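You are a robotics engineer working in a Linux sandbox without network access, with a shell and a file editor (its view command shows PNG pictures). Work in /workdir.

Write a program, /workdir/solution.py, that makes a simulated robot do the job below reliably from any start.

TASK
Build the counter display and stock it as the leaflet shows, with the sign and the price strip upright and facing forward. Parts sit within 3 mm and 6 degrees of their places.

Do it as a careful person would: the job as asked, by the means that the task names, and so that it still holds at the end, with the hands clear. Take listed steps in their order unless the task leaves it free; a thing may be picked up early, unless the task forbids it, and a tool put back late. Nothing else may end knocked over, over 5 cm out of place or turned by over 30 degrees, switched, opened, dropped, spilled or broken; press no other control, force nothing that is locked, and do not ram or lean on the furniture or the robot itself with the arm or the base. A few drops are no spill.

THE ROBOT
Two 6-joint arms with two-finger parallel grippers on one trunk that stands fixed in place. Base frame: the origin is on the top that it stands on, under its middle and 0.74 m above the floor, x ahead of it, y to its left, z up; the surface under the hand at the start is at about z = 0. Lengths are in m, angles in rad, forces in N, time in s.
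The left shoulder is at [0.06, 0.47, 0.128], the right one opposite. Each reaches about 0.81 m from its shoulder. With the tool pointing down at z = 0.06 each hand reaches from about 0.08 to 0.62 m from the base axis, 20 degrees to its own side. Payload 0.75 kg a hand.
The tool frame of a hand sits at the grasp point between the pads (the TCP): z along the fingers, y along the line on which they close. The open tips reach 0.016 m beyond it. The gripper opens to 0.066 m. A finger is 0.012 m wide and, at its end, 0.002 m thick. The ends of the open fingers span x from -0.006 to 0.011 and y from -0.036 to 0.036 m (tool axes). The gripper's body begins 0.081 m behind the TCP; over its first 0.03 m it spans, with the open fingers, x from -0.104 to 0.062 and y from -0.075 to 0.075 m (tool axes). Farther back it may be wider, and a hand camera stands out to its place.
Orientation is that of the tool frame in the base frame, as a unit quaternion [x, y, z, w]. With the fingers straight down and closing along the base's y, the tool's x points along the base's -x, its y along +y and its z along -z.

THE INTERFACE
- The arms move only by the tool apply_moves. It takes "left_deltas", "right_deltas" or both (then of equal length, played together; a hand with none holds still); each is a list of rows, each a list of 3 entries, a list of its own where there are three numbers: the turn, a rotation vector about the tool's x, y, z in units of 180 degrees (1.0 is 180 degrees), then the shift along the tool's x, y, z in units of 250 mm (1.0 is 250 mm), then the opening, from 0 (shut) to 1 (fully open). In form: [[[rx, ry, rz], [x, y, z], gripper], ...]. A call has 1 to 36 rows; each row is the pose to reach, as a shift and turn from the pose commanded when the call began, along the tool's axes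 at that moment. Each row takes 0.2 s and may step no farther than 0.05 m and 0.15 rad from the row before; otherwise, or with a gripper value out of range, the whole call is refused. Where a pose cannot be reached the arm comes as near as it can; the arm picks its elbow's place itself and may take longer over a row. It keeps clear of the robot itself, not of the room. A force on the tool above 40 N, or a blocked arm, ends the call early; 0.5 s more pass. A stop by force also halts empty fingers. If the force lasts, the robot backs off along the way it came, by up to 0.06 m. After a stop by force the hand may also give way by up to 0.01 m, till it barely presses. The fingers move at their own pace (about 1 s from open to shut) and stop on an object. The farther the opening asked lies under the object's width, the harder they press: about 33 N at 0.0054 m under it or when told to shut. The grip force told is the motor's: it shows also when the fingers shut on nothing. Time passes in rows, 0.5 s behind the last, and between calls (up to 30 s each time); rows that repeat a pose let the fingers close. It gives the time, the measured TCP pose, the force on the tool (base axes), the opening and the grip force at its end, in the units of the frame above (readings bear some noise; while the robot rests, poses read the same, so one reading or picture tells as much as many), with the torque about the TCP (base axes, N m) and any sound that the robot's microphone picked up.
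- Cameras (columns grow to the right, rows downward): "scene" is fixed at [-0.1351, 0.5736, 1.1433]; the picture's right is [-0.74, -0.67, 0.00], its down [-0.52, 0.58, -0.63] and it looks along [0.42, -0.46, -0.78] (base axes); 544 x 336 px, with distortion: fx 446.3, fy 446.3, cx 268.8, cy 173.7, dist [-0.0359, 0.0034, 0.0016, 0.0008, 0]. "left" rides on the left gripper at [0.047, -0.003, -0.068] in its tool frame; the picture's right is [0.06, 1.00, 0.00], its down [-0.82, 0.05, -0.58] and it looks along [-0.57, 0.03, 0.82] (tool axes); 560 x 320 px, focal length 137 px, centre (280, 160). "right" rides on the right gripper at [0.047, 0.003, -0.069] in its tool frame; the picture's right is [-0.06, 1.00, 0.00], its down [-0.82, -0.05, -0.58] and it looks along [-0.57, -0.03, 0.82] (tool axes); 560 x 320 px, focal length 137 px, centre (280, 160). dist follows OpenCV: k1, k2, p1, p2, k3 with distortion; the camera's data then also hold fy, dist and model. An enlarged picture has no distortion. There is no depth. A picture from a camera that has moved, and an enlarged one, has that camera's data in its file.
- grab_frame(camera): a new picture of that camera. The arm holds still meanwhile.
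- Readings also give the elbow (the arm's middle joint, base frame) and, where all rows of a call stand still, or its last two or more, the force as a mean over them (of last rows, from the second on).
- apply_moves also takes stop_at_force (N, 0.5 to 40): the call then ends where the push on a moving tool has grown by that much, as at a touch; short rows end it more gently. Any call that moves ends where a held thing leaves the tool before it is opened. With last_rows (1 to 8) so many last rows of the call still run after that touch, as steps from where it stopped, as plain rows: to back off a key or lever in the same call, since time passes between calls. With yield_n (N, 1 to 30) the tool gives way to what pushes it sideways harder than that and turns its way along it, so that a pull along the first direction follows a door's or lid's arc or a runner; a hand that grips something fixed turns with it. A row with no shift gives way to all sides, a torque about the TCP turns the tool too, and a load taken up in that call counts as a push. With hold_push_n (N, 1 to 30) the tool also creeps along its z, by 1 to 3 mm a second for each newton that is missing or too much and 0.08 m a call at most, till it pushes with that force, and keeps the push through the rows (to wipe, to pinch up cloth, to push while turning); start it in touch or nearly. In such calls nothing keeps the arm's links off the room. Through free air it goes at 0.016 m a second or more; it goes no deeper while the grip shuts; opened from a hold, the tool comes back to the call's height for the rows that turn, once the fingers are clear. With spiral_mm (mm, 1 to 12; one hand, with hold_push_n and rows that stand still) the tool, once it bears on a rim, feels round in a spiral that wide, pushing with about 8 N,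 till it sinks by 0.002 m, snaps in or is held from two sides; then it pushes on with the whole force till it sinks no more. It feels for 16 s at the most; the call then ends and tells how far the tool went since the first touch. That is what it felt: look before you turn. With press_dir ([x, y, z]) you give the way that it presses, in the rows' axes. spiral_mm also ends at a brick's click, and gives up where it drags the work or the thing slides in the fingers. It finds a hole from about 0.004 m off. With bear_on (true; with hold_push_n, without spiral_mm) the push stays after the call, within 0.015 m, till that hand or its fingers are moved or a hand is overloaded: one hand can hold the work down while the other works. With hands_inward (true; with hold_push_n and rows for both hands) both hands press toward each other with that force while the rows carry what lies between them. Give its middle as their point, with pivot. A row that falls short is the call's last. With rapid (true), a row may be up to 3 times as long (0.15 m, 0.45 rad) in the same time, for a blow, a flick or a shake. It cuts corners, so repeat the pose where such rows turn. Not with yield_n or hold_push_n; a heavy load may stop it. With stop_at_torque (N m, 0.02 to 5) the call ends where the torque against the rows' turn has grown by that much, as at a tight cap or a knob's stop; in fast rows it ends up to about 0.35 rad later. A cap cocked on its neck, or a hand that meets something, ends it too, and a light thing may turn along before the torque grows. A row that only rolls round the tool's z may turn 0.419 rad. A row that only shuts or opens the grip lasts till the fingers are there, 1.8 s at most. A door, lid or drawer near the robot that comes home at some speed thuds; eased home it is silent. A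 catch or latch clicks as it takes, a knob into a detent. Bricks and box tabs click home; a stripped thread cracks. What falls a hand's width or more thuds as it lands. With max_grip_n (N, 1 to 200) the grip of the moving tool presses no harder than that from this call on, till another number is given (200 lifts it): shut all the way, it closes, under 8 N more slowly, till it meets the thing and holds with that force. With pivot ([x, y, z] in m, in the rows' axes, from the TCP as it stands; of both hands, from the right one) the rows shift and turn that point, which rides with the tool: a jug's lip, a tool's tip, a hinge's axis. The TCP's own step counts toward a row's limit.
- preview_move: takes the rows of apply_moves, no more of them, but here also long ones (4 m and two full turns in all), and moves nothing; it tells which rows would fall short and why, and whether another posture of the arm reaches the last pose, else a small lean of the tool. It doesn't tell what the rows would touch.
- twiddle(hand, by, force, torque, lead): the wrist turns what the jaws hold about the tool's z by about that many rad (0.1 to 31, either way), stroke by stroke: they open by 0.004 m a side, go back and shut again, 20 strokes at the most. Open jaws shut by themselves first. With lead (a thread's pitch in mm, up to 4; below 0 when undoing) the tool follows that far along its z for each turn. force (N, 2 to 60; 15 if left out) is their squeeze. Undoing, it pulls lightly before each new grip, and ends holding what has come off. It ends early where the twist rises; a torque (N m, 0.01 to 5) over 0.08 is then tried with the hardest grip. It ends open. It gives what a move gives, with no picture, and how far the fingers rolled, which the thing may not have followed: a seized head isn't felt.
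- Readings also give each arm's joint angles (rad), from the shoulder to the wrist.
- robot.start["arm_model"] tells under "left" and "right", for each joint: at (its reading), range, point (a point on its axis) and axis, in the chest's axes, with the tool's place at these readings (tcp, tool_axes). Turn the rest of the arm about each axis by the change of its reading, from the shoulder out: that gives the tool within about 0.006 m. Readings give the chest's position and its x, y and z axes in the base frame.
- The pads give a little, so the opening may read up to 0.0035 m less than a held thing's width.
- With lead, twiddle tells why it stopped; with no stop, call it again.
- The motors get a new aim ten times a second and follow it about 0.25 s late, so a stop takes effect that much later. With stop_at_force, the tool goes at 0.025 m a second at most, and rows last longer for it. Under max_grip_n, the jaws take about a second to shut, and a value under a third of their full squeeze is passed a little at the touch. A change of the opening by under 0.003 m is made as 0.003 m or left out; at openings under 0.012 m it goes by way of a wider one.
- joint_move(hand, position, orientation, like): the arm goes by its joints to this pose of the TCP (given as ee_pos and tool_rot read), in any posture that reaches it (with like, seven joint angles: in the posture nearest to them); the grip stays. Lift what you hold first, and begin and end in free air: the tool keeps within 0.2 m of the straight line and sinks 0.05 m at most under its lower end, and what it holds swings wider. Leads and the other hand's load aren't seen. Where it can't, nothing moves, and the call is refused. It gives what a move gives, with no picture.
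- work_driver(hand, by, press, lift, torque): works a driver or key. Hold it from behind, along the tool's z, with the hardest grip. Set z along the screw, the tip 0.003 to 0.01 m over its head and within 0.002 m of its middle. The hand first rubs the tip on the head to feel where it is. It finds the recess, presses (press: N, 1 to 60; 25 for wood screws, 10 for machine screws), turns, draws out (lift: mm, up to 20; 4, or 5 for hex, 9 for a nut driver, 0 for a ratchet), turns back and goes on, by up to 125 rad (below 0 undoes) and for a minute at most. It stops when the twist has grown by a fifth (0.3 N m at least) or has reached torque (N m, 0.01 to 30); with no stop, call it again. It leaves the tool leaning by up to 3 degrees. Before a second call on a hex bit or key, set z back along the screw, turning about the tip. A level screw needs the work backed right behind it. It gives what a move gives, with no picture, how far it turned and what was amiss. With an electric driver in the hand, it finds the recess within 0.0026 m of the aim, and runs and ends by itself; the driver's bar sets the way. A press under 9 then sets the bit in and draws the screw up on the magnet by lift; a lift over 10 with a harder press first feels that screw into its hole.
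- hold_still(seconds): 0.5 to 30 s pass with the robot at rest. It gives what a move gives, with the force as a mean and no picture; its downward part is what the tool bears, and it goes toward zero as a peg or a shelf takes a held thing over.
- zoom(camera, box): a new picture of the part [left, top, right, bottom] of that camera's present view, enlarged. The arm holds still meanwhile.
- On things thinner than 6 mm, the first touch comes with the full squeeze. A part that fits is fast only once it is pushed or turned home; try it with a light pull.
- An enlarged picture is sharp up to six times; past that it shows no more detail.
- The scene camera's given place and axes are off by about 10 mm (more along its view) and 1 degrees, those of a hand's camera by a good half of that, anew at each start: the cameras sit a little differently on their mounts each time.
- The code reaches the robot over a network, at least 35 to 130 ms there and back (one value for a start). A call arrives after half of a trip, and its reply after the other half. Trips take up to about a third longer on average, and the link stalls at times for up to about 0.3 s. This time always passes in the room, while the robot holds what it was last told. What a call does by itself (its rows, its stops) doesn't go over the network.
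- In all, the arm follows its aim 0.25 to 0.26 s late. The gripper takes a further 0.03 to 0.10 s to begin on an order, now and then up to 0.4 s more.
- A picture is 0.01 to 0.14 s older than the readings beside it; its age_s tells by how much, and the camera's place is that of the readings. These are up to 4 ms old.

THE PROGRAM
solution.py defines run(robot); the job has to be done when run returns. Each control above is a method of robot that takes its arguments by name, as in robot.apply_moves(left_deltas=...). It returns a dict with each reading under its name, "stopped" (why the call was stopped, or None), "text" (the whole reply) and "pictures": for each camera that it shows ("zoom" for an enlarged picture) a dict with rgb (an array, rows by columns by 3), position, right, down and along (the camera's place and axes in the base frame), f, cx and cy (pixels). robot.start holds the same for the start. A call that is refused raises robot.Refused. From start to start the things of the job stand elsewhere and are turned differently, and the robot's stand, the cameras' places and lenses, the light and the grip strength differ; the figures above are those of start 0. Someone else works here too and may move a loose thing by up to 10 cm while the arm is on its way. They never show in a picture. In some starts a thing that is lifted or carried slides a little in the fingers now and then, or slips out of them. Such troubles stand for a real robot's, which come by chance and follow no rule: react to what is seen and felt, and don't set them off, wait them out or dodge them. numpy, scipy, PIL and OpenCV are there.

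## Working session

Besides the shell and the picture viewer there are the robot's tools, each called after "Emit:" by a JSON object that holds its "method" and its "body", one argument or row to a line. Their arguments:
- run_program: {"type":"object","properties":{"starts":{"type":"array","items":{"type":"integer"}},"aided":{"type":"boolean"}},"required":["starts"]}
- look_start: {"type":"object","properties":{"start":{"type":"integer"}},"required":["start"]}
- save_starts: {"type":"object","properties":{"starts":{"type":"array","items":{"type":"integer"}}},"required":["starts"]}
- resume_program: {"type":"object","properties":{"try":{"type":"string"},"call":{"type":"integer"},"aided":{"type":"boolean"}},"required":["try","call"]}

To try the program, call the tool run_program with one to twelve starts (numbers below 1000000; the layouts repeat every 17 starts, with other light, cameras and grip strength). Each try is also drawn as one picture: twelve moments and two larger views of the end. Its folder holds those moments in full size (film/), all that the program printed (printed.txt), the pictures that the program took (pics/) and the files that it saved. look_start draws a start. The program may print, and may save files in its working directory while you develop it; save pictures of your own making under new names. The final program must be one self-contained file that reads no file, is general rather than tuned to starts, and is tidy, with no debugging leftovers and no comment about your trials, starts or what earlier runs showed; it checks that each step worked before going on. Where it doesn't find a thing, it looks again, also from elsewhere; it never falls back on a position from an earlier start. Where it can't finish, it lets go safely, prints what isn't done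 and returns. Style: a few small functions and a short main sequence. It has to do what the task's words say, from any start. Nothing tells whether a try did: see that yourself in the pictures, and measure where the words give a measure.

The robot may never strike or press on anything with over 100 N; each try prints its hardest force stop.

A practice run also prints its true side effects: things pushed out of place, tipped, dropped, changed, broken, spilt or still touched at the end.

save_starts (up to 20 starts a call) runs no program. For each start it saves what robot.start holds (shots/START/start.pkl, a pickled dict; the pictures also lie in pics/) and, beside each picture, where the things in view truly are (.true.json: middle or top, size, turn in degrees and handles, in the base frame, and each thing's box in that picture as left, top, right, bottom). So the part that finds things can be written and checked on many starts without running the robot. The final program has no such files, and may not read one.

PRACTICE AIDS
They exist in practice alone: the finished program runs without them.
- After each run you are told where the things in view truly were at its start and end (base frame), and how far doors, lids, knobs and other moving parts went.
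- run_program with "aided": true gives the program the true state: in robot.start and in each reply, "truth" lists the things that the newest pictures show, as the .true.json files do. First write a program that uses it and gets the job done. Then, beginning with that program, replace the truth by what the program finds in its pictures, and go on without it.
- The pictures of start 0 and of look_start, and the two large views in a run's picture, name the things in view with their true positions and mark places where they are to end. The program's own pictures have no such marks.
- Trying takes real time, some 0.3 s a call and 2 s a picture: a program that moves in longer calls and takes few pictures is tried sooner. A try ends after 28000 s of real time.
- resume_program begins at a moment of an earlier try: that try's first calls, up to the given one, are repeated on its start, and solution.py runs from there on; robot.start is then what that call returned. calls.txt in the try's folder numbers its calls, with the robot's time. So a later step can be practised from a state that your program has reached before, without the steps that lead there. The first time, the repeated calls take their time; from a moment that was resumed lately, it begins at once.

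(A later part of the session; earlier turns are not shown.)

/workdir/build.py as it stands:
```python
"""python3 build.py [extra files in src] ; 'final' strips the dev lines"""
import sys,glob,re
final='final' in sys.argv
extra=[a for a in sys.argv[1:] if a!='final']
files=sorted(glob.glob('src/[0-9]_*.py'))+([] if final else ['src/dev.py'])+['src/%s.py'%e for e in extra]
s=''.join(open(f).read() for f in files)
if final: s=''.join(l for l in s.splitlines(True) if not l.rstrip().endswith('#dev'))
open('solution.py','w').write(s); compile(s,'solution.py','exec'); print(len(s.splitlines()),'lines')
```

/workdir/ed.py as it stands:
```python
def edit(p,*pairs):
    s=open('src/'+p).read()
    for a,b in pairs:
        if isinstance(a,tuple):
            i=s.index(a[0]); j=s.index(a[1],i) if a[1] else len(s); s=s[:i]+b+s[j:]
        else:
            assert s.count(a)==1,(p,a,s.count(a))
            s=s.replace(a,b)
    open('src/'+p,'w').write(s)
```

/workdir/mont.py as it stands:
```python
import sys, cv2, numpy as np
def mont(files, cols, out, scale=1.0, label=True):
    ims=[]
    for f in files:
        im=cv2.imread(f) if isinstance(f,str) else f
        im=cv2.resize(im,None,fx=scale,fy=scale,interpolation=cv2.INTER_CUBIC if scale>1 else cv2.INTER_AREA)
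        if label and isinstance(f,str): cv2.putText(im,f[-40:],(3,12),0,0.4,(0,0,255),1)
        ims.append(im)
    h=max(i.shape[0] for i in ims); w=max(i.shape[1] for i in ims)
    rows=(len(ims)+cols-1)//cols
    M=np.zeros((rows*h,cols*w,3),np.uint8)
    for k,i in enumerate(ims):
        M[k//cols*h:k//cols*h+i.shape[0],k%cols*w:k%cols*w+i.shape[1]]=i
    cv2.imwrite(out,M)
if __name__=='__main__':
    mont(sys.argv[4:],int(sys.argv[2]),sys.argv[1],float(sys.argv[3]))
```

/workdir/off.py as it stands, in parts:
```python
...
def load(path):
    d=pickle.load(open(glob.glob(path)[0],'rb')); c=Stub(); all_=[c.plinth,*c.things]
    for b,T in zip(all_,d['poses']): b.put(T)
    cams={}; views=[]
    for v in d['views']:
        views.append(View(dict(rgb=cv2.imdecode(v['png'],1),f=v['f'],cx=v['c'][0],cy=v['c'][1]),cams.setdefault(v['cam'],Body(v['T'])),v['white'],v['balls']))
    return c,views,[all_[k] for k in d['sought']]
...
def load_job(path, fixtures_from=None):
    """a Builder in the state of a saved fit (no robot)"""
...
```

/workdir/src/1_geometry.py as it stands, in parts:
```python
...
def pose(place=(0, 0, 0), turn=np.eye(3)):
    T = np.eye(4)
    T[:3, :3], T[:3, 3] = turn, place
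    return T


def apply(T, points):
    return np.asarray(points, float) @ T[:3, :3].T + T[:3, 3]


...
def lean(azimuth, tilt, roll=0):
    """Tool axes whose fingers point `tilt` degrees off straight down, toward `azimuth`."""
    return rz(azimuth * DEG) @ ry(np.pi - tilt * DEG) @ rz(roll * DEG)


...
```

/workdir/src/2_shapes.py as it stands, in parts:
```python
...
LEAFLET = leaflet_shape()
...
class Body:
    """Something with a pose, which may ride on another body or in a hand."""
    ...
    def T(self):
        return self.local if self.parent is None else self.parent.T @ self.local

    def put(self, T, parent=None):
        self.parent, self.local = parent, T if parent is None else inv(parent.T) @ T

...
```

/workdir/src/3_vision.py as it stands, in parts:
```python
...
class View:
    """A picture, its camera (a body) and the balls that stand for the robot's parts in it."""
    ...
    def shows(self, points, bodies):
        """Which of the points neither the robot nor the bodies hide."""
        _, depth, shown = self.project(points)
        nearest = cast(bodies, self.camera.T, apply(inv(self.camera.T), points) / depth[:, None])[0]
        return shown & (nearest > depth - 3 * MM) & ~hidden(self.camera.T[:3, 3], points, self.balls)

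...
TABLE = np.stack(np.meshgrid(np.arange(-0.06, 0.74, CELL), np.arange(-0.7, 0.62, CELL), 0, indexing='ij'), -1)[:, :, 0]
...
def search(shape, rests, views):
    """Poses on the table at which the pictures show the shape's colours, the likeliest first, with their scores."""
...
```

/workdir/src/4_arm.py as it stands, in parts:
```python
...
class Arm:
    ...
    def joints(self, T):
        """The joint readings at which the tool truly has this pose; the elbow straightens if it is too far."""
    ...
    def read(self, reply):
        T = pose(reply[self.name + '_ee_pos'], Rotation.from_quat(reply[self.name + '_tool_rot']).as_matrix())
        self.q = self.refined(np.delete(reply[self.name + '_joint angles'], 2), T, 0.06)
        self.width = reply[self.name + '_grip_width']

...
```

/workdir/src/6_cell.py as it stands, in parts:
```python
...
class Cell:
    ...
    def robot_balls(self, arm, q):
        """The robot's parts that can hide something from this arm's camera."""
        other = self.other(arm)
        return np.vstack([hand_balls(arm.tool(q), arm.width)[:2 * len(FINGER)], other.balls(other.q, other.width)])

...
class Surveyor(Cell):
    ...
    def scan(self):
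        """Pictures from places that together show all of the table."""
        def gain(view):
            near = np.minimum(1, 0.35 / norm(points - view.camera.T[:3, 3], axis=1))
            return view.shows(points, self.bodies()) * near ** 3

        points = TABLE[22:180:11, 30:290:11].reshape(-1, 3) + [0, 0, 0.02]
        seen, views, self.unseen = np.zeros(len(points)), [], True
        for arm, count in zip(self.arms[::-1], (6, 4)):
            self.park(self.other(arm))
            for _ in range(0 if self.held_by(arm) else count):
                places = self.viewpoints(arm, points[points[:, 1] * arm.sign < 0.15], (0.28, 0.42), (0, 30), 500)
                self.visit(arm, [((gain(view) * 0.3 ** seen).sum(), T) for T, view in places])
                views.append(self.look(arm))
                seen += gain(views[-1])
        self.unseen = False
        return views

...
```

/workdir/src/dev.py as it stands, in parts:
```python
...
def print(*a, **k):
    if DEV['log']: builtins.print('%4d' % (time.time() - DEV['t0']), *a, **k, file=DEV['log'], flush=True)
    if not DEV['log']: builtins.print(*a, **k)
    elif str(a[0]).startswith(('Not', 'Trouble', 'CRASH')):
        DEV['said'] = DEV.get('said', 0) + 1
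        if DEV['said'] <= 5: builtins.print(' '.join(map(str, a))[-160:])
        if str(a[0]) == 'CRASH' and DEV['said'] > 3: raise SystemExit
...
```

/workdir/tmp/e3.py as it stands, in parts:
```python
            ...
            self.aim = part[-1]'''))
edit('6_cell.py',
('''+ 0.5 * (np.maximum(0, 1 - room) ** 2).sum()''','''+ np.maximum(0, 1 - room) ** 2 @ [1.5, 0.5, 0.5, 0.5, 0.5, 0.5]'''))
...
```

```bash
cd /workdir && cat > tmp/leaf.py <<'E'
exec(open('off.py').read())
for p in sorted(glob.glob('runs/02[0124]*/000survey.pkl')):
    c,views,_=load(p)
    R=pose(turn=c.plinth.T[:3,:3])
    f=search(LEAFLET,[R],views); T,s=f[0]
    pts=apply(T,np.array([q for q,_,w in LEAFLET.probes if w>0]))
    cover=sum(v.shows(pts,[]) * np.minimum(1,0.35/norm(pts-v.camera.T[:3,3],axis=1))**3 for v in views)
    print(p[5:17],round(float(s),2),(inv(c.plinth.T)@T)[:2,3].round(3),'cover %.2f %.2f'%(cover.min(),cover.mean()),end=' | ' )
E
python3 - < tmp/leaf.py | fold -w 220
```

```text
020_start1/0 0.35 [ 0.177 -0.29 ] cover 0.04 0.32 | 020_start17/ 0.37 [ 0.183 -0.291] cover 0.00 0.71 | 020_start20/ 0.41 [ 0.168 -0.305] cover 1.06 1.94 | 020_start23/ 0.44 [ 0.182 -0.331] cover 0.00 1.35 | 020_start24/
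 0.42 [ 0.18  -0.324] cover 0.20 1.13 | 020_start26/ 0.52 [ 0.172 -0.299] cover 0.00 1.18 | 020_start28/ 0.35 [ 0.145 -0.288] cover 0.00 1.49 | 020_start30/ 0.44 [ 0.18  -0.318] cover 0.10 1.61 | 020_start37/ 0.41 [ 0.16
8 -0.305] cover 0.29 2.12 | 020_start4/0 0.25 [ 0.168 -0.352] cover 0.05 0.67 | 020_start43/ 0.35 [ 0.168 -0.3  ] cover 0.07 0.72 | 020_start44/ 0.27 [ 0.184 -0.332] cover 0.24 1.07 | 021_start1/0 0.38 [ 0.181 -0.29 ] co
ver 0.00 0.38 | 021_start17/ 0.38 [ 0.184 -0.295] cover 0.00 0.82 | 021_start23/ 0.38 [ 0.177 -0.327] cover 0.08 1.04 | 021_start26/ 0.37 [ 0.172 -0.303] cover 0.00 0.85 | 021_start35/ 0.29 [ 0.181 -0.29 ] cover 0.00 0.7
9 | 021_start37/ 0.27 [ 0.168 -0.301] cover 0.55 1.86 | 021_start51/ 0.32 [ 0.184 -0.299] cover 0.10 0.44 | 021_start57/ 0.44 [ 0.176 -0.332] cover 0.00 1.20 | 021_start60/ 0.3 [ 0.172 -0.3  ] cover 0.11 1.12 | 021_start
66/ 0.62 [ 0.172 -0.3  ] cover 1.00 2.07 | 022_start1/0 0.51 [ 0.181 -0.29 ] cover 0.22 1.13 | 022_start57/ 0.52 [ 0.176 -0.328] cover 0.54 1.30 | 022_start68/ 0.49 [ 0.184 -0.295] cover 0.08 1.27 | 022_start70/ 0.43 [ 0
.18  -0.304] cover 0.00 1.65 | 022_start71/ 0.42 [ 0.168 -0.305] cover 0.13 1.40 | 022_start74/ 0.44 [ 0.176 -0.328] cover 0.00 1.96 | 022_start75/ 0.35 [ 0.184 -0.324] cover 0.06 1.09 | 022_start77/ 0.55 [ 0.172 -0.3  ]
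 cover 0.96 1.77 | 022_start8/0 0.51 [ 0.185 -0.327] cover 0.51 1.71 | 022_start80/ 0.48 [ 0.171 -0.275] cover 0.00 1.87 | 022_start83/ 0.34 [ 0.172 -0.296] cover 0.00 0.94 | 022_start89/ 0.4 [ 0.16  -0.348] cover 0.03 0
.73 | 024_start1/0 0.32 [ 0.177 -0.29 ] cover 0.00 0.52 | 024_start57/ 0.41 [ 0.176 -0.332] cover 0.00 1.24 | 024_start68/ 0.5 [ 0.184 -0.295] cover 0.00 1.25 | 024_start70/ 0.35 [ 0.18  -0.304] cover 0.06 1.07 | 024_sta
rt71/ 0.42 [ 0.168 -0.305] cover 0.06 1.93 | 024_start74/ 0.44 [ 0.176 -0.332] cover 0.00 1.65 | 024_start75/ 0.38 [ 0.18  -0.324] cover 0.05 0.87 | 024_start77/ 0.44 [ 0.172 -0.3  ] cover 0.00 1.45 | 024_start8/0 0.5 [ 
0.181 -0.327] cover 0.51 1.73 | 024_start80/ 0.63 [ 0.17  -0.271] cover 0.91 1.79 | 024_start83/ 0.37 [ 0.172 -0.3  ] cover 0.00 1.03 | 024_start89/ 0.16 [ 0.164 -0.348] cover 0.03 0.29 | 
```

```bash
cd /workdir && python3 - <<'E'
exec(open('ed.py').read())
edit('6_cell.py',
('"""Pictures from places that together show all of the table."""','"""Pictures from places that together show all of the table and the leaflet."""'),
("""        points = TABLE[22:180:11, 30:290:11].reshape(-1, 3) + [0, 0, 0.02]
""","""        drawings = apply(self.fixtures['leaflet'].T, [point for point, _, _ in LEAFLET.probes[::4]])
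        points = np.vstack([TABLE[22:180:11, 30:290:11].reshape(-1, 3) + [0, 0, 0.02], drawings])
"""),
("zip(self.arms[::-1], (6, 4))","zip(self.arms[::-1], (7, 4))"))
E
python3 build.py && python3 - <<'E'
exec(open('off.py').read())
print(len(LEAFLET.probes[::4]))
job=load_job('runs/024_start89/001pick.pkl')
job.park=lambda arm:None
def visit(arm,choices):
    T=max(choices,key=lambda c:c[0])[1]; arm.q=arm.joints(T)
job.visit=visit
job.look=lambda arm: View({'rgb':np.zeros((320,560,3),np.uint8),'f':arm.focal,'cx':280,'cy':160},Body(arm.T@arm.eye),arm.white,job.robot_balls(arm,arm.q))
for t in job.things: t.put(None)
for k in range(3):
    for a in job.arms: a.q=a.joints(pose((0.27, -0.5 * a.sign, 0.24), lean(0, 10)))
    views=job.scan()
    for pts in (apply(job.plinth.T@pose((0.164,-0.348,0)),np.array([q for q,_,w in LEAFLET.probes if w>0])), TABLE[25:165:7,35:270:7].reshape(-1,3)+[0,0,0.02]):
        cover=sum(v.shows(pts,[]) * np.minimum(1,0.35/norm(pts-v.camera.T[:3,3],axis=1))**3 for v in views); print(np.percentile(cover,[1,10,50]).round(2),cover.mean().round(2),end=' ')
    print()
E
```

```text
1625 lines
30
[1.01 1.35 1.68] 1.67 [0.67 1.95 3.35] 3.31 
[0.37 0.76 1.79] 1.62 [1.05 1.96 3.39] 3.42 
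[1.12 1.13 2.16] 2.02 [1.43 2.37 3.51] 3.53 
```

Emit:
{"method": "run_program", "body": {
  "starts": [100,101,102,103,104,105,106,107,108,109,110,111],
  "aided": false
}}

```text
start 100: the program ran to its end; ended at 1288 s after 699 calls; force stops 0; side effects: none; picture: runs/025_start100/film.png
truly, at the start (base frame, m): stepped side middle [0.301, 0.261, 0.076], turned 0.0 degrees; stepped side middle [0.371, 0.261, 0.076], turned 0.0 degrees; blue header sign middle [0.441, 0.265, 0.047], turned -90.0 degrees; yellow price strip middle [0.241, 0.265, 0.022], turned -90.0 degrees; white step board middle [0.23, -0.301, 0.007], turned -94.0 degrees; green step board middle [0.316, -0.299, 0.007], turned -87.0 degrees; red balm jar middle [0.404, -0.267, 0.017], turned 18.0 degrees; sealed spray middle [0.487, 0.031, 0.039], turned -160.0 degrees; orange balm jar middle [0.416, -0.409, 0.017], turned -11.0 degrees; sealed spray middle [0.153, -0.259, 0.039], turned -73.0 degrees; teal balm jar middle [0.361, -0.478, 0.017], turned -117.0 degrees; sealed spray middle [0.389, -0.352, 0.039], turned -2.0 degrees; purple balm jar middle [0.089, -0.207, 0.017], turned 134.0 degrees; sealed spray middle [0.438, -0.118, 0.039], turned 137.0 degrees; display plinth middle [0.316, -0.02, 0.01], turned -90.0 degrees; display leaflet middle [0.587, -0.32, 0.133], turned -90.0 degrees
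truly, at the end (base frame, m): stepped side middle [0.328, -0.124, 0.078], turned -90.0 degrees; stepped side middle [0.328, 0.085, 0.078], turned -90.0 degrees; blue header sign middle [0.378, -0.02, 0.153], turned -90.0 degrees; yellow price strip middle [0.253, -0.02, 0.024], turned -90.0 degrees; white step board middle [0.293, -0.019, 0.049], turned 90.0 degrees; green step board middle [0.343, -0.019, 0.089], turned 90.0 degrees; red balm jar middle [0.294, 0.057, 0.064], turned 81.0 degrees; sealed spray middle [0.343, 0.055, 0.126], turned -107.0 degrees; orange balm jar middle [0.294, 0.006, 0.064], turned 119.0 degrees; sealed spray middle [0.343, -0.043, 0.126], turned 147.0 degrees; teal balm jar middle [0.294, -0.043, 0.064], turned 33.0 degrees; sealed spray middle [0.343, -0.095, 0.126], turned 138.0 degrees; purple balm jar middle [0.294, -0.093, 0.064], turned -15.0 degrees; sealed spray middle [0.343, 0.006, 0.126], turned 78.0 degrees; spindle middle [0.436, 0.6, 0.048], turned 90.0 degrees; green crossbar middle [0.336, 0.63, 0.008], turned -86.0 degrees

start 101: the program ran to its end; ended at 1585 s after 779 calls; force stops 0; side effects: none; picture: runs/025_start101/film.png
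truly, at the start (base frame, m): stepped side middle [0.301, 0.361, 0.076], turned 0.0 degrees; stepped side middle [0.371, 0.361, 0.076], turned 0.0 degrees; blue header sign middle [0.441, 0.365, 0.047], turned -90.0 degrees; yellow price strip middle [0.241, 0.365, 0.022], turned -90.0 degrees; white step board middle [0.204, -0.212, 0.007], turned -74.0 degrees; green step board middle [0.306, -0.2, 0.007], turned -88.0 degrees; red balm jar middle [0.172, -0.046, 0.017], turned -161.0 degrees; sealed spray middle [0.499, 0.051, 0.039], turned 90.0 degrees; orange balm jar middle [0.176, 0.114, 0.017], turned 100.0 degrees; sealed spray middle [0.437, -0.056, 0.039], turned 151.0 degrees; teal balm jar middle [0.42, -0.258, 0.017], turned 152.0 degrees; sealed spray middle [0.404, -0.194, 0.039], turned 100.0 degrees; purple balm jar middle [0.426, -0.329, 0.017], turned -45.0 degrees; sealed spray middle [0.38, -0.093, 0.039], turned 68.0 degrees; display plinth middle [0.316, 0.08, 0.01], turned -90.0 degrees; display leaflet middle [0.583, -0.211, 0.133], turned -92.0 degrees
truly, at the end (base frame, m): stepped side middle [0.329, -0.025, 0.078], turned -90.0 degrees; stepped side middle [0.327, 0.185, 0.078], turned -90.0 degrees; blue header sign middle [0.378, 0.079, 0.153], turned -90.0 degrees; yellow price strip middle [0.253, 0.079, 0.024], turned -90.0 degrees; white step board middle [0.293, 0.079, 0.049], turned -90.0 degrees; green step board middle [0.342, 0.08, 0.089], turned -90.0 degrees; red balm jar middle [0.293, 0.155, 0.064], turned -50.0 degrees; sealed spray middle [0.342, 0.156, 0.126], turned 170.0 degrees; orange balm jar middle [0.294, 0.104, 0.064], turned 20.0 degrees; sealed spray middle [0.343, 0.055, 0.126], turned 150.0 degrees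; teal balm jar middle [0.294, 0.055, 0.064], turned -77.0 degrees; sealed spray middle [0.342, 0.005, 0.126], turned 180.0 degrees; purple balm jar middle [0.294, 0.005, 0.064], turned 86.0 degrees; sealed spray middle [0.342, 0.104, 0.126], turned 41.0 degrees; blue coupling middle [0.311, -0.612, 0.008], turned 90.0 degrees; black plug middle [0.421, -0.615, 0.007], turned 90.0 degrees
Trouble: the white board is not where it was
Trouble: the spray is not where it was

start 102: the program ran to its end; ended at 1499 s after 792 calls; force stops 0; side effects: none; picture: runs/025_start102/film.png
truly, at the start (base frame, m): stepped side middle [0.351, 0.211, 0.076], turned 0.0 degrees; stepped side middle [0.421, 0.211, 0.076], turned 0.0 degrees; blue header sign middle [0.491, 0.215, 0.047], turned -90.0 degrees; yellow price strip middle [0.291, 0.215, 0.022], turned -90.0 degrees; white step board middle [0.275, -0.361, 0.007], turned -90.0 degrees; green step board middle [0.356, -0.357, 0.007], turned -86.0 degrees; red balm jar middle [0.52, -0.027, 0.017], turned -156.0 degrees; sealed spray middle [0.597, -0.049, 0.039], turned 31.0 degrees; orange balm jar middle [0.089, -0.102, 0.017], turned 78.0 degrees; sealed spray middle [0.508, -0.115, 0.039], turned -76.0 degrees; teal balm jar middle [0.452, -0.467, 0.017], turned -98.0 degrees; sealed spray middle [0.461, -0.55, 0.039], turned -166.0 degrees; purple balm jar middle [0.468, -0.284, 0.017], turned -47.0 degrees; sealed spray middle [0.184, -0.191, 0.039], turned -44.0 degrees; display plinth middle [0.366, -0.07, 0.01], turned -90.0 degrees; display leaflet middle [0.647, -0.365, 0.133], turned -89.0 degrees
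truly, at the end (base frame, m): stepped side middle [0.38, -0.175, 0.078], turned -90.0 degrees; stepped side middle [0.38, 0.035, 0.078], turned -90.0 degrees; blue header sign middle [0.43, -0.07, 0.153], turned -90.0 degrees; yellow price strip middle [0.305, -0.071, 0.024], turned -90.0 degrees; white step board middle [0.345, -0.07, 0.049], turned -90.0 degrees; green step board middle [0.393, -0.07, 0.089], turned 90.0 degrees; red balm jar middle [0.346, 0.004, 0.064], turned 70.0 degrees; sealed spray middle [0.394, -0.045, 0.126], turned 99.0 degrees; orange balm jar middle [0.344, -0.044, 0.064], turned -105.0 degrees; sealed spray middle [0.394, -0.096, 0.126], turned 1.0 degrees; teal balm jar middle [0.346, -0.096, 0.064], turned 48.0 degrees; sealed spray middle [0.394, -0.146, 0.126], turned -19.0 degrees; purple balm jar middle [0.346, -0.145, 0.064], turned 0.0 degrees; sealed spray middle [0.395, 0.005, 0.126], turned 84.0 degrees; green crossbar middle [0.386, 0.58, 0.008], turned -86.0 degrees; white plunger middle [0.296, 0.67, 0.018], turned 90.0 degrees
Trouble: the purple jar is not where it was

start 103: the program ran to its end; ended at 1334 s after 764 calls; force stops 0; side effects: none; picture: runs/025_start103/film.png
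truly, at the start (base frame, m): stepped side middle [0.351, 0.211, 0.076], turned 0.0 degrees; stepped side middle [0.421, 0.211, 0.076], turned 0.0 degrees; blue header sign middle [0.491, 0.215, 0.047], turned -90.0 degrees; yellow price strip middle [0.291, 0.215, 0.022], turned -90.0 degrees; white step board middle [0.234, -0.365, 0.007], turned 113.0 degrees; green step board middle [0.381, -0.353, 0.007], turned -102.0 degrees; red balm jar middle [0.189, -0.093, 0.017], turned -31.0 degrees; sealed spray middle [0.475, -0.444, 0.039], turned 137.0 degrees; orange balm jar middle [0.517, 0.035, 0.017], turned 65.0 degrees; sealed spray middle [0.515, -0.029, 0.039], turned 50.0 degrees; teal balm jar middle [0.518, -0.101, 0.017], turned -139.0 degrees; sealed spray middle [0.487, -0.371, 0.039], turned -63.0 degrees; purple balm jar middle [0.488, -0.239, 0.017], turned -109.0 degrees; sealed spray middle [0.37, -0.515, 0.039], turned -171.0 degrees; blue coupling middle [0.361, -0.762, 0.008], turned 90.0 degrees; black plug middle [0.471, -0.765, 0.007], turned 90.0 degrees
truly, at the end (base frame, m): stepped side middle [0.379, -0.176, 0.078], turned -90.0 degrees; stepped side middle [0.378, 0.034, 0.078], turned -90.0 degrees; blue header sign middle [0.429, -0.071, 0.153], turned -90.0 degrees; yellow price strip middle [0.303, -0.072, 0.024], turned -90.0 degrees; white step board middle [0.343, -0.071, 0.049], turned -90.0 degrees; green step board middle [0.393, -0.07, 0.089], turned -89.0 degrees; red balm jar middle [0.343, 0.005, 0.064], turned 92.0 degrees; sealed spray middle [0.393, -0.095, 0.126], turned -77.0 degrees; orange balm jar middle [0.343, -0.047, 0.064], turned 152.0 degrees; sealed spray middle [0.393, 0.004, 0.126], turned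 43.0 degrees; teal balm jar middle [0.344, -0.096, 0.064], turned -136.0 degrees; sealed spray middle [0.393, -0.045, 0.126], turned 70.0 degrees; purple balm jar middle [0.344, -0.146, 0.064], turned -145.0 degrees; sealed spray middle [0.394, -0.146, 0.126], turned 42.0 degrees; spindle middle [0.486, 0.55, 0.048], turned 90.0 degrees; green crossbar middle [0.386, 0.58, 0.008], turned -86.0 degrees

start 104: the program ran to its end; ended at 1224 s after 644 calls; force stops 0; side effects: none; picture: runs/025_start104/film.png
truly, at the start (base frame, m): stepped side middle [0.301, 0.311, 0.076], turned 0.0 degrees; stepped side middle [0.371, 0.311, 0.076], turned 0.0 degrees; blue header sign middle [0.441, 0.315, 0.047], turned -90.0 degrees; yellow price strip middle [0.241, 0.315, 0.022], turned -90.0 degrees; white step board middle [0.254, -0.292, 0.007], turned -98.0 degrees; green step board middle [0.362, -0.247, 0.007], turned -93.0 degrees; red balm jar middle [0.053, -0.268, 0.017], turned 117.0 degrees; sealed spray middle [0.558, -0.013, 0.039], turned 83.0 degrees; orange balm jar middle [0.36, -0.47, 0.017], turned 11.0 degrees; sealed spray middle [0.429, -0.397, 0.039], turned 155.0 degrees; teal balm jar middle [0.086, -0.163, 0.017], turned 97.0 degrees; sealed spray middle [0.151, -0.045, 0.039], turned -164.0 degrees; purple balm jar middle [0.451, -0.216, 0.017], turned 5.0 degrees; sealed spray middle [0.481, 0.037, 0.039], turned -147.0 degrees; display plinth middle [0.316, 0.03, 0.01], turned -90.0 degrees; display leaflet middle [0.594, -0.275, 0.133], turned -89.0 degrees
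truly, at the end (base frame, m): stepped side middle [0.328, -0.075, 0.078], turned -90.0 degrees; stepped side middle [0.328, 0.135, 0.078], turned -90.0 degrees; blue header sign middle [0.378, 0.031, 0.153], turned -90.0 degrees; yellow price strip middle [0.252, 0.03, 0.024], turned -90.0 degrees; white step board middle [0.293, 0.031, 0.049], turned -90.0 degrees; green step board middle [0.342, 0.03, 0.089], turned -90.0 degrees; red balm jar middle [0.293, 0.106, 0.064], turned -13.0 degrees; sealed spray middle [0.343, 0.004, 0.126], turned 173.0 degrees; orange balm jar middle [0.293, 0.056, 0.064], turned -149.0 degrees; sealed spray middle [0.343, -0.046, 0.126], turned -66.0 degrees; teal balm jar middle [0.294, 0.006, 0.064], turned -63.0 degrees; sealed spray middle [0.343, 0.105, 0.126], turned 116.0 degrees; purple balm jar middle [0.294, -0.044, 0.064], turned 135.0 degrees; sealed spray middle [0.343, 0.054, 0.126], turned -17.0 degrees; spindle middle [0.436, 0.65, 0.048], turned 90.0 degrees; green crossbar middle [0.336, 0.68, 0.008], turned -86.0 degrees

start 105: the program ran to its end; ended at 1282 s after 688 calls; force stops 0; side effects: none; picture: runs/025_start105/film.png
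truly, at the start (base frame, m): stepped side middle [0.251, 0.361, 0.076], turned 0.0 degrees; stepped side middle [0.321, 0.361, 0.076], turned 0.0 degrees; blue header sign middle [0.391, 0.365, 0.047], turned -90.0 degrees; yellow price strip middle [0.191, 0.365, 0.022], turned -90.0 degrees; white step board middle [0.04, -0.195, 0.007], turned 101.0 degrees; green step board middle [0.256, -0.2, 0.007], turned -88.0 degrees; red balm jar middle [0.389, -0.008, 0.017], turned 35.0 degrees; sealed spray middle [0.396, 0.182, 0.039], turned -56.0 degrees; orange balm jar middle [0.409, 0.061, 0.017], turned 157.0 degrees; sealed spray middle [0.149, -0.137, 0.039], turned 172.0 degrees; teal balm jar middle [0.376, -0.287, 0.017], turned -30.0 degrees; sealed spray middle [0.381, -0.391, 0.039], turned -71.0 degrees; purple balm jar middle [0.249, -0.374, 0.017], turned -151.0 degrees; sealed spray middle [0.171, -0.214, 0.039], turned -34.0 degrees; display plinth middle [0.266, 0.08, 0.01], turned -90.0 degrees; display leaflet middle [0.533, -0.223, 0.133], turned -90.0 degrees
truly, at the end (base frame, m): stepped side middle [0.279, -0.025, 0.078], turned -90.0 degrees; stepped side middle [0.277, 0.184, 0.078], turned -90.0 degrees; blue header sign middle [0.328, 0.079, 0.153], turned -89.0 degrees; yellow price strip middle [0.202, 0.079, 0.024], turned -90.0 degrees; white step board middle [0.243, 0.08, 0.049], turned 90.0 degrees; green step board middle [0.293, 0.08, 0.089], turned -90.0 degrees; red balm jar middle [0.243, 0.154, 0.064], turned 79.0 degrees; sealed spray middle [0.293, 0.156, 0.126], turned 77.0 degrees; orange balm jar middle [0.243, 0.104, 0.064], turned -60.0 degrees; sealed spray middle [0.294, 0.105, 0.126], turned 36.0 degrees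; teal balm jar middle [0.244, 0.055, 0.064], turned 114.0 degrees; sealed spray middle [0.295, 0.005, 0.126], turned 63.0 degrees; purple balm jar middle [0.244, 0.005, 0.064], turned 62.0 degrees; sealed spray middle [0.294, 0.056, 0.126], turned -169.0 degrees; blue coupling middle [0.261, -0.612, 0.008], turned 90.0 degrees; spindle middle [0.386, 0.7, 0.048], turned 90.0 degrees

start 106: the program ran to its end; ended at 1315 s after 712 calls; force stops 0; side effects: none; picture: runs/025_start106/film.png
truly, at the start (base frame, m): stepped side middle [0.351, 0.211, 0.076], turned 0.0 degrees; stepped side middle [0.421, 0.211, 0.076], turned 0.0 degrees; blue header sign middle [0.491, 0.215, 0.047], turned -90.0 degrees; yellow price strip middle [0.291, 0.215, 0.022], turned -90.0 degrees; white step board middle [0.221, -0.371, 0.007], turned 118.0 degrees; green step board middle [0.35, -0.35, 0.007], turned -89.0 degrees; red balm jar middle [0.497, -0.102, 0.017], turned 94.0 degrees; sealed spray middle [0.462, -0.315, 0.039], turned -71.0 degrees; orange balm jar middle [0.561, 0.075, 0.017], turned -52.0 degrees; sealed spray middle [0.162, -0.171, 0.039], turned 55.0 degrees; teal balm jar middle [0.476, -0.537, 0.017], turned 114.0 degrees; sealed spray middle [0.465, -0.372, 0.039], turned 14.0 degrees; purple balm jar middle [0.487, -0.237, 0.017], turned 168.0 degrees; sealed spray middle [0.48, -0.428, 0.039], turned -142.0 degrees; display plinth middle [0.366, -0.07, 0.01], turned -90.0 degrees
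truly, at the end (base frame, m): stepped side middle [0.378, -0.175, 0.078], turned -90.0 degrees; stepped side middle [0.378, 0.035, 0.078], turned -90.0 degrees; blue header sign middle [0.428, -0.069, 0.153], turned -90.0 degrees; yellow price strip middle [0.303, -0.07, 0.024], turned -90.0 degrees; white step board middle [0.343, -0.071, 0.049], turned -90.0 degrees; green step board middle [0.391, -0.071, 0.089], turned -90.0 degrees; red balm jar middle [0.344, 0.004, 0.064], turned -136.0 degrees; sealed spray middle [0.392, -0.046, 0.126], turned -12.0 degrees; orange balm jar middle [0.343, -0.046, 0.064], turned 7.0 degrees; sealed spray middle [0.391, 0.005, 0.126], turned -165.0 degrees; teal balm jar middle [0.342, -0.095, 0.064], turned -137.0 degrees; sealed spray middle [0.392, -0.095, 0.126], turned 155.0 degrees; purple balm jar middle [0.343, -0.146, 0.064], turned 118.0 degrees; sealed spray middle [0.392, -0.146, 0.126], turned -21.0 degrees; green crossbar middle [0.386, 0.58, 0.008], turned -86.0 degrees; white plunger middle [0.296, 0.67, 0.018], turned 90.0 degrees

start 107: the program ran to its end; ended at 1312 s after 686 calls; force stops 0; side effects: none; picture: runs/025_start107/film.png
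truly, at the start (base frame, m): stepped side middle [0.301, 0.311, 0.076], turned 0.0 degrees; stepped side middle [0.371, 0.311, 0.076], turned 0.0 degrees; blue header sign middle [0.441, 0.315, 0.047], turned -90.0 degrees; yellow price strip middle [0.241, 0.315, 0.022], turned -90.0 degrees; white step board middle [0.228, -0.301, 0.007], turned -77.0 degrees; green step board middle [0.329, -0.25, 0.007], turned -85.0 degrees; red balm jar middle [0.386, -0.446, 0.017], turned 161.0 degrees; sealed spray middle [0.099, 0.021, 0.039], turned 112.0 degrees; orange balm jar middle [0.509, 0.109, 0.017], turned -7.0 degrees; sealed spray middle [0.453, -0.071, 0.039], turned -133.0 degrees; teal balm jar middle [0.128, -0.262, 0.017], turned -40.0 degrees; sealed spray middle [0.487, 0.045, 0.039], turned 16.0 degrees; purple balm jar middle [0.404, -0.266, 0.017], turned -166.0 degrees; sealed spray middle [0.586, 0.052, 0.039], turned -62.0 degrees; display plinth middle [0.316, 0.03, 0.01], turned -90.0 degrees; display leaflet middle [0.549, -0.329, 0.133], turned -88.0 degrees
truly, at the end (base frame, m): stepped side middle [0.328, -0.077, 0.078], turned -90.0 degrees; stepped side middle [0.328, 0.133, 0.078], turned -91.0 degrees; blue header sign middle [0.378, 0.027, 0.153], turned -90.0 degrees; yellow price strip middle [0.252, 0.027, 0.024], turned -90.0 degrees; white step board middle [0.293, 0.029, 0.049], turned -90.0 degrees; green step board middle [0.343, 0.028, 0.089], turned -90.0 degrees; red balm jar middle [0.294, 0.104, 0.064], turned -92.0 degrees; sealed spray middle [0.343, 0.102, 0.126], turned -140.0 degrees; orange balm jar middle [0.293, 0.053, 0.064], turned 100.0 degrees; sealed spray middle [0.342, -0.048, 0.126], turned -115.0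 degrees; teal balm jar middle [0.293, 0.005, 0.064], turned 166.0 degrees; sealed spray middle [0.343, 0.052, 0.126], turned 152.0 degrees; purple balm jar middle [0.293, -0.047, 0.064], turned -109.0 degrees; sealed spray middle [0.343, 0.002, 0.126], turned 6.0 degrees; blue coupling middle [0.311, -0.662, 0.008], turned 90.0 degrees; black plug middle [0.421, -0.665, 0.007], turned 90.0 degrees

start 108: the program ran to its end; ended at 1509 s after 771 calls; force stops 0; side effects: none; picture: runs/025_start108/film.png
truly, at the start (base frame, m): stepped side middle [0.301, 0.261, 0.076], turned 0.0 degrees; stepped side middle [0.371, 0.261, 0.076], turned 0.0 degrees; blue header sign middle [0.441, 0.265, 0.047], turned -90.0 degrees; yellow price strip middle [0.241, 0.265, 0.022], turned -90.0 degrees; white step board middle [0.217, -0.313, 0.007], turned -84.0 degrees; green step board middle [0.299, -0.329, 0.007], turned -91.0 degrees; red balm jar middle [0.137, -0.053, 0.017], turned 162.0 degrees; sealed spray middle [0.465, 0.024, 0.039], turned -104.0 degrees; orange balm jar middle [0.058, -0.214, 0.017], turned -100.0 degrees; sealed spray middle [0.538, -0.096, 0.039], turned 143.0 degrees; teal balm jar middle [0.435, -0.134, 0.017], turned 154.0 degrees; sealed spray middle [0.356, -0.346, 0.039], turned -4.0 degrees; purple balm jar middle [0.383, -0.248, 0.017], turned -169.0 degrees; sealed spray middle [0.362, -0.437, 0.039], turned 20.0 degrees; display plinth middle [0.316, -0.02, 0.01], turned -90.0 degrees; display leaflet middle [0.593, -0.349, 0.133], turned -91.0 degrees
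truly, at the end (base frame, m): stepped side middle [0.328, -0.124, 0.078], turned -90.0 degrees; stepped side middle [0.328, 0.086, 0.078], turned -90.0 degrees; blue header sign middle [0.378, -0.019, 0.153], turned -90.0 degrees; yellow price strip middle [0.252, -0.018, 0.024], turned -90.0 degrees; white step board middle [0.293, -0.018, 0.049], turned 90.0 degrees; green step board middle [0.343, -0.019, 0.089], turned 90.0 degrees; red balm jar middle [0.293, 0.057, 0.064], turned 55.0 degrees; sealed spray middle [0.343, 0.055, 0.126], turned -25.0 degrees; orange balm jar middle [0.293, 0.007, 0.064], turned 100.0 degrees; sealed spray middle [0.343, 0.005, 0.126], turned -146.0 degrees; teal balm jar middle [0.293, -0.042, 0.064], turned 80.0 degrees; sealed spray middle [0.344, -0.045, 0.126], turned 175.0 degrees; purple balm jar middle [0.292, -0.093, 0.064], turned 131.0 degrees; sealed spray middle [0.344, -0.095, 0.126], turned -164.0 degrees; spindle middle [0.436, 0.6, 0.048], turned 90.0 degrees; green crossbar middle [0.336, 0.63, 0.008], turned -86.0 degrees
Trouble: the right arm was stopped: stopped in row 7 (right hand): the held thing left the tool; the commanded pose is now the measured one

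start 109: the program ran to its end; ended at 1406 s after 691 calls; force stops 0; side effects: none; picture: runs/025_start109/film.png
truly, at the start (base frame, m): stepped side middle [0.351, 0.311, 0.076], turned 0.0 degrees; stepped side middle [0.421, 0.311, 0.076], turned 0.0 degrees; blue header sign middle [0.491, 0.315, 0.047], turned -90.0 degrees; yellow price strip middle [0.291, 0.315, 0.022], turned -90.0 degrees; white step board middle [0.137, -0.221, 0.007], turned 65.0 degrees; green step board middle [0.374, -0.309, 0.007], turned -88.0 degrees; red balm jar middle [0.528, -0.024, 0.017], turned 6.0 degrees; sealed spray middle [0.577, 0.051, 0.039], turned -166.0 degrees; orange balm jar middle [0.506, 0.11, 0.017], turned 113.0 degrees; sealed spray middle [0.442, -0.227, 0.039], turned -39.0 degrees; teal balm jar middle [0.455, -0.342, 0.017], turned 174.0 degrees; sealed spray middle [0.156, -0.025, 0.039], turned -103.0 degrees; purple balm jar middle [0.489, -0.166, 0.017], turned -21.0 degrees; sealed spray middle [0.455, -0.286, 0.039], turned -20.0 degrees; display plinth middle [0.366, 0.03, 0.01], turned -90.0 degrees; display leaflet middle [0.646, -0.293, 0.133], turned -89.0 degrees
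truly, at the end (base frame, m): stepped side middle [0.378, -0.074, 0.078], turned -90.0 degrees; stepped side middle [0.378, 0.136, 0.078], turned -90.0 degrees; blue header sign middle [0.428, 0.031, 0.153], turned -90.0 degrees; yellow price strip middle [0.302, 0.031, 0.024], turned -90.0 degrees; white step board middle [0.343, 0.031, 0.049], turned -90.0 degrees; green step board middle [0.393, 0.031, 0.089], turned 90.0 degrees; red balm jar middle [0.343, 0.107, 0.064], turned 17.0 degrees; sealed spray middle [0.393, 0.055, 0.126], turned -66.0 degrees; orange balm jar middle [0.343, 0.057, 0.064], turned -117.0 degrees; sealed spray middle [0.393, 0.005, 0.126], turned 22.0 degrees; teal balm jar middle [0.343, 0.007, 0.064], turned -46.0 degrees; sealed spray middle [0.393, 0.105, 0.126], turned 7.0 degrees; purple balm jar middle [0.344, -0.043, 0.064], turned -61.0 degrees; sealed spray middle [0.393, -0.044, 0.126], turned 130.0 degrees; spindle middle [0.486, 0.65, 0.048], turned 90.0 degrees; blue coupling middle [0.361, -0.662, 0.008], turned 90.0 degrees

start 110: the program ran to its end; ended at 1261 s after 698 calls; force stops 0; side effects: none; picture: runs/025_start110/film.png
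truly, at the start (base frame, m): stepped side middle [0.301, 0.361, 0.076], turned 0.0 degrees; stepped side middle [0.371, 0.361, 0.076], turned 0.0 degrees; blue header sign middle [0.441, 0.365, 0.047], turned -90.0 degrees; yellow price strip middle [0.241, 0.365, 0.022], turned -90.0 degrees; white step board middle [0.124, -0.186, 0.007], turned -38.0 degrees; green step board middle [0.291, -0.21, 0.007], turned -92.0 degrees; red balm jar middle [0.26, -0.368, 0.017], turned -171.0 degrees; sealed spray middle [0.575, 0.062, 0.039], turned 120.0 degrees; orange balm jar middle [0.493, 0.018, 0.017], turned -79.0 degrees; sealed spray middle [0.451, 0.14, 0.039], turned -108.0 degrees; teal balm jar middle [0.355, -0.379, 0.017], turned -12.0 degrees; sealed spray middle [0.422, -0.133, 0.039], turned -179.0 degrees; purple balm jar middle [0.141, 0.129, 0.017], turned -138.0 degrees; sealed spray middle [0.452, -0.336, 0.039], turned 27.0 degrees; display plinth middle [0.316, 0.08, 0.01], turned -90.0 degrees; display leaflet middle [0.597, -0.247, 0.133], turned -91.0 degrees
truly, at the end (base frame, m): stepped side middle [0.327, -0.025, 0.078], turned -90.0 degrees; stepped side middle [0.327, 0.185, 0.078], turned -90.0 degrees; blue header sign middle [0.377, 0.079, 0.153], turned -90.0 degrees; yellow price strip middle [0.253, 0.08, 0.024], turned -90.0 degrees; white step board middle [0.292, 0.079, 0.049], turned -90.0 degrees; green step board middle [0.341, 0.079, 0.089], turned 90.0 degrees; red balm jar middle [0.293, 0.154, 0.064], turned -95.0 degrees; sealed spray middle [0.341, 0.104, 0.126], turned -112.0 degrees; orange balm jar middle [0.293, 0.104, 0.064], turned -123.0 degrees; sealed spray middle [0.341, 0.154, 0.126], turned -1.0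 degrees; teal balm jar middle [0.293, 0.053, 0.064], turned -176.0 degrees; sealed spray middle [0.342, 0.055, 0.126], turned -142.0 degrees; purple balm jar middle [0.293, 0.005, 0.064], turned 19.0 degrees; sealed spray middle [0.341, 0.005, 0.126], turned 154.0 degrees; blue coupling middle [0.311, -0.612, 0.008], turned 90.0 degrees; black plug middle [0.421, -0.615, 0.007], turned 90.0 degrees

start 111: the program ran to its end; ended at 1447 s after 739 calls; force stops 0; side effects: none; picture: runs/025_start111/film.png
truly, at the start (base frame, m): stepped side middle [0.351, 0.261, 0.076], turned 0.0 degrees; stepped side middle [0.421, 0.261, 0.076], turned 0.0 degrees; blue header sign middle [0.491, 0.265, 0.047], turned -90.0 degrees; yellow price strip middle [0.291, 0.265, 0.022], turned -90.0 degrees; white step board middle [0.161, -0.248, 0.007], turned -81.0 degrees; green step board middle [0.349, -0.309, 0.007], turned -88.0 degrees; red balm jar middle [0.431, -0.349, 0.017], turned 49.0 degrees; sealed spray middle [0.235, 0.108, 0.039], turned 70.0 degrees; orange balm jar middle [0.483, -0.084, 0.017], turned -64.0 degrees; sealed spray middle [0.253, -0.195, 0.039], turned -111.0 degrees; teal balm jar middle [0.428, -0.265, 0.017], turned -175.0 degrees; sealed spray middle [0.583, -0.048, 0.039], turned 110.0 degrees; purple balm jar middle [0.495, 0.043, 0.017], turned 90.0 degrees; sealed spray middle [0.495, -0.266, 0.039], turned 52.0 degrees; display plinth middle [0.366, -0.02, 0.01], turned -90.0 degrees; display leaflet middle [0.637, -0.32, 0.133], turned -90.0 degrees
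truly, at the end (base frame, m): stepped side middle [0.377, -0.125, 0.078], turned -90.0 degrees; stepped side middle [0.377, 0.085, 0.078], turned -90.0 degrees; blue header sign middle [0.427, -0.018, 0.153], turned -90.0 degrees; yellow price strip middle [0.301, -0.02, 0.024], turned -90.0 degrees; white step board middle [0.342, -0.02, 0.049], turned -90.0 degrees; green step board middle [0.392, -0.02, 0.089], turned 90.0 degrees; red balm jar middle [0.342, 0.056, 0.064], turned -174.0 degrees; sealed spray middle [0.392, 0.054, 0.126], turned 168.0 degrees; orange balm jar middle [0.342, 0.006, 0.064], turned 9.0 degrees; sealed spray middle [0.391, -0.045, 0.126], turned 7.0 degrees; teal balm jar middle [0.343, -0.045, 0.064], turned -137.0 degrees; sealed spray middle [0.392, 0.004, 0.126], turned -172.0 degrees; purple balm jar middle [0.343, -0.094, 0.064], turned 67.0 degrees; sealed spray middle [0.393, -0.095, 0.126], turned 99.0 degrees; green crossbar middle [0.386, 0.63, 0.008], turned -86.0 degrees; spindle middle [0.486, 0.6, 0.048], turned 90.0 degrees
```

```bash
cd /workdir
ls runs/025_start108 | grep -v pkl; for s in 101 102 108; do echo "-- $s"; grep -v '#0\|#1' runs/025_start$s/log.txt | grep -B8 "Trouble" | grep "==\|Trouble\|grip\|pick look" | cut -c1-130; done; for d in runs/025_*; do echo "$d pecks $(grep -c peck $d/log.txt) heights $(grep -c heights $d/log.txt) visit $(grep -c visit $d/log.txt) stand $(grep -c ' stand ' $d/log.txt) sign picks $(grep -c '== sign' $d/log.txt) $(grep -A40 '== sign' $d/log.txt | grep -m1 ' left [01]' | cut -c6-) rev $(grep '^      sign' $d/log.txt | cut -c11-)"; done
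```

```text
calls.txt
film
film.png
log.txt
pics
printed.txt
solution.py
-- 101
 526 == white board right 0.6 direct 0.6 tilt -15 [ 0.  0. 11.] None
 558 pick look 0.01 [-7.8 0.1 -0.0 | -0.0 -0.0 0.7]
 558 pick look 0.02 [12.0 -3.4 -0.0 | -0.0 0.0 0.9]
 558 pick look 0.01 [-8.0 0.1 0.0 | 0.0 0.0 -0.2]
 558 pick look 0.01 [-7.9 12.2 -0.0 | -0.0 -0.0 0.6]
 559 pick look 0.01 [-7.6 -11.8 0.0 | -0.0 -0.0 0.7]
 559 Trouble: the white board is not where it was
 992 == spray left 0.29 direct 0.29 tilt -40 [ 0.  0. 28.] None
1004 pick look 0.29 [1.2 0.6 -0.2 | 0.0 0.0 -0.0]
1004 pick look 0.12 [9.2 -0.8 0.0 | -0.0 -0.0 -0.0]
1004 pick look 0.19 [-2.2 1.7 0.0 | 0.0 0.0 -0.0]
1005 pick look 0.24 [-0.6 1.3 -0.0 | -0.0 0.0 -0.0]
1005 pick look 0.02 [2.9 -17.2 -0.0 | -0.0 0.0 0.0]
1005 Trouble: the spray is not where it was
-- 102
1629 == purple jar right 0.26 direct 0.26 tilt -30 [ 0.  0. 25.] None
1656 pick look 0.01 [0.0 0.0 -0.0 | 0.0 -0.0 0.0]
1656 pick look 0.01 [12.0 -0.0 0.0 | 0.0 -0.0 0.0]
1656 pick look 0.01 [-12.0 0.0 -0.0 | 0.0 -0.0 0.0]
1656 pick look 0.01 [-0.0 12.0 0.0 | 0.0 -0.0 0.0]
1656 pick look 0.01 [0.0 -12.0 -0.0 | 0.0 -0.0 0.0]
1656 Trouble: the purple jar is not where it was
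-- 108
1365 == red jar right 0.17 direct 0.17 tilt -20 [ 0.  0. 25.] None
1387 pick look 0.98 [-0.5 0.8 0.6 | -0.0 -0.0 -0.0]
1389 pick look 0.92 [0.2 -0.1 0.4 | -0.0 -0.0 -0.0]
1391 pick look 0.87 [-0.2 -0.0 0.1 | -0.0 -0.0 0.0]
1392 grip 0.035 [0.4 -0.2 0.6 | 0.0 0.0 -0.1]
1394 Trouble: the right arm was stopped: stopped in row 7 (right hand): the held thing left the tool; the commanded pose is now th
runs/025_start100 pecks 19 heights 31 visit 0 stand 0 sign picks 1 == sign left 0.28 direct 0.28 tilt -40 [ 0.  0. 76.] None rev  0.85 [0.8 0.2 1.0 | 0.5 -0.9 0.0]
runs/025_start101 pecks 15 heights 29 visit 0 stand 0 sign picks 1 == sign left 0.07 direct 0.07 tilt -20 [ 0.  0. 76.] None rev  0.93 [1.0 -0.3 0.8 | -0.0 -0.7 -0.3]
runs/025_start102 pecks 16 heights 31 visit 0 stand 0 sign picks 1 == sign left 0.79 direct 0.79 tilt -50 [ 0. 25. 76.] None rev  0.84 [0.7 -0.0 0.7 | 0.2 -0.5 0.2]
runs/025_start103 pecks 19 heights 35 visit 0 stand 0 sign picks 1 == sign left 0.75 direct 0.75 tilt -50 [ 0. 25. 76.] None rev  0.79 [0.4 -0.3 0.7 | 0.2 0.5 0.2]
runs/025_start104 pecks 15 heights 28 visit 0 stand 0 sign picks 1 == sign left 0.16 direct 0.16 tilt -30 [ 0.  0. 76.] None rev  0.98 [1.1 1.0 0.2 | 0.1 -0.3 -0.0]
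runs/025_start105 pecks 16 heights 29 visit 0 stand 0 sign picks 1 == sign left 0.02 direct 0.02 tilt -10 [ 0.  0. 76.] None rev  0.96 [0.5 -0.4 -0.2 | 0.1 -0.3 0.3]
runs/025_start106 pecks 15 heights 30 visit 0 stand 0 sign picks 1 == sign left 0.66 direct 0.66 tilt -50 [ 0. 25. 76.] None rev  1.00 [0.2 1.1 0.7 | 0.0 -0.3 0.1]
runs/025_start107 pecks 22 heights 29 visit 0 stand 0 sign picks 1 == sign left 0.16 direct 0.16 tilt -30 [ 0.  0. 76.] None rev  0.99 [1.1 -0.3 0.0 | 0.1 -0.4 -0.0]
runs/025_start108 pecks 15 heights 30 visit 0 stand 0 sign picks 1 == sign left 0.28 direct 0.28 tilt -40 [ 0.  0. 76.] None rev  0.72 [-1.0 -0.0 0.6 | 0.3 1.2 0.3]
runs/025_start109 pecks 17 heights 29 visit 0 stand 0 sign picks 1 == sign left 0.28 direct 0.28 tilt -40 [ 0.  0. 76.] None rev  0.99 [0.3 0.3 0.4 | 0.2 -0.2 0.1]
runs/025_start110 pecks 18 heights 29 visit 0 stand 0 sign picks 1 == sign left 0.07 direct 0.07 tilt -20 [ 0.  0. 76.] None rev  0.86 [0.1 -0.9 -0.2 | 0.1 0.1 -0.0]
runs/025_start111 pecks 15 heights 31 visit 0 stand 0 sign picks 1 == sign left 0.53 direct 0.53 tilt -40 [ 0. 25. 76.] None rev  0.75 [0.9 1.9 0.2 | 0.1 -0.2 0.2]
```

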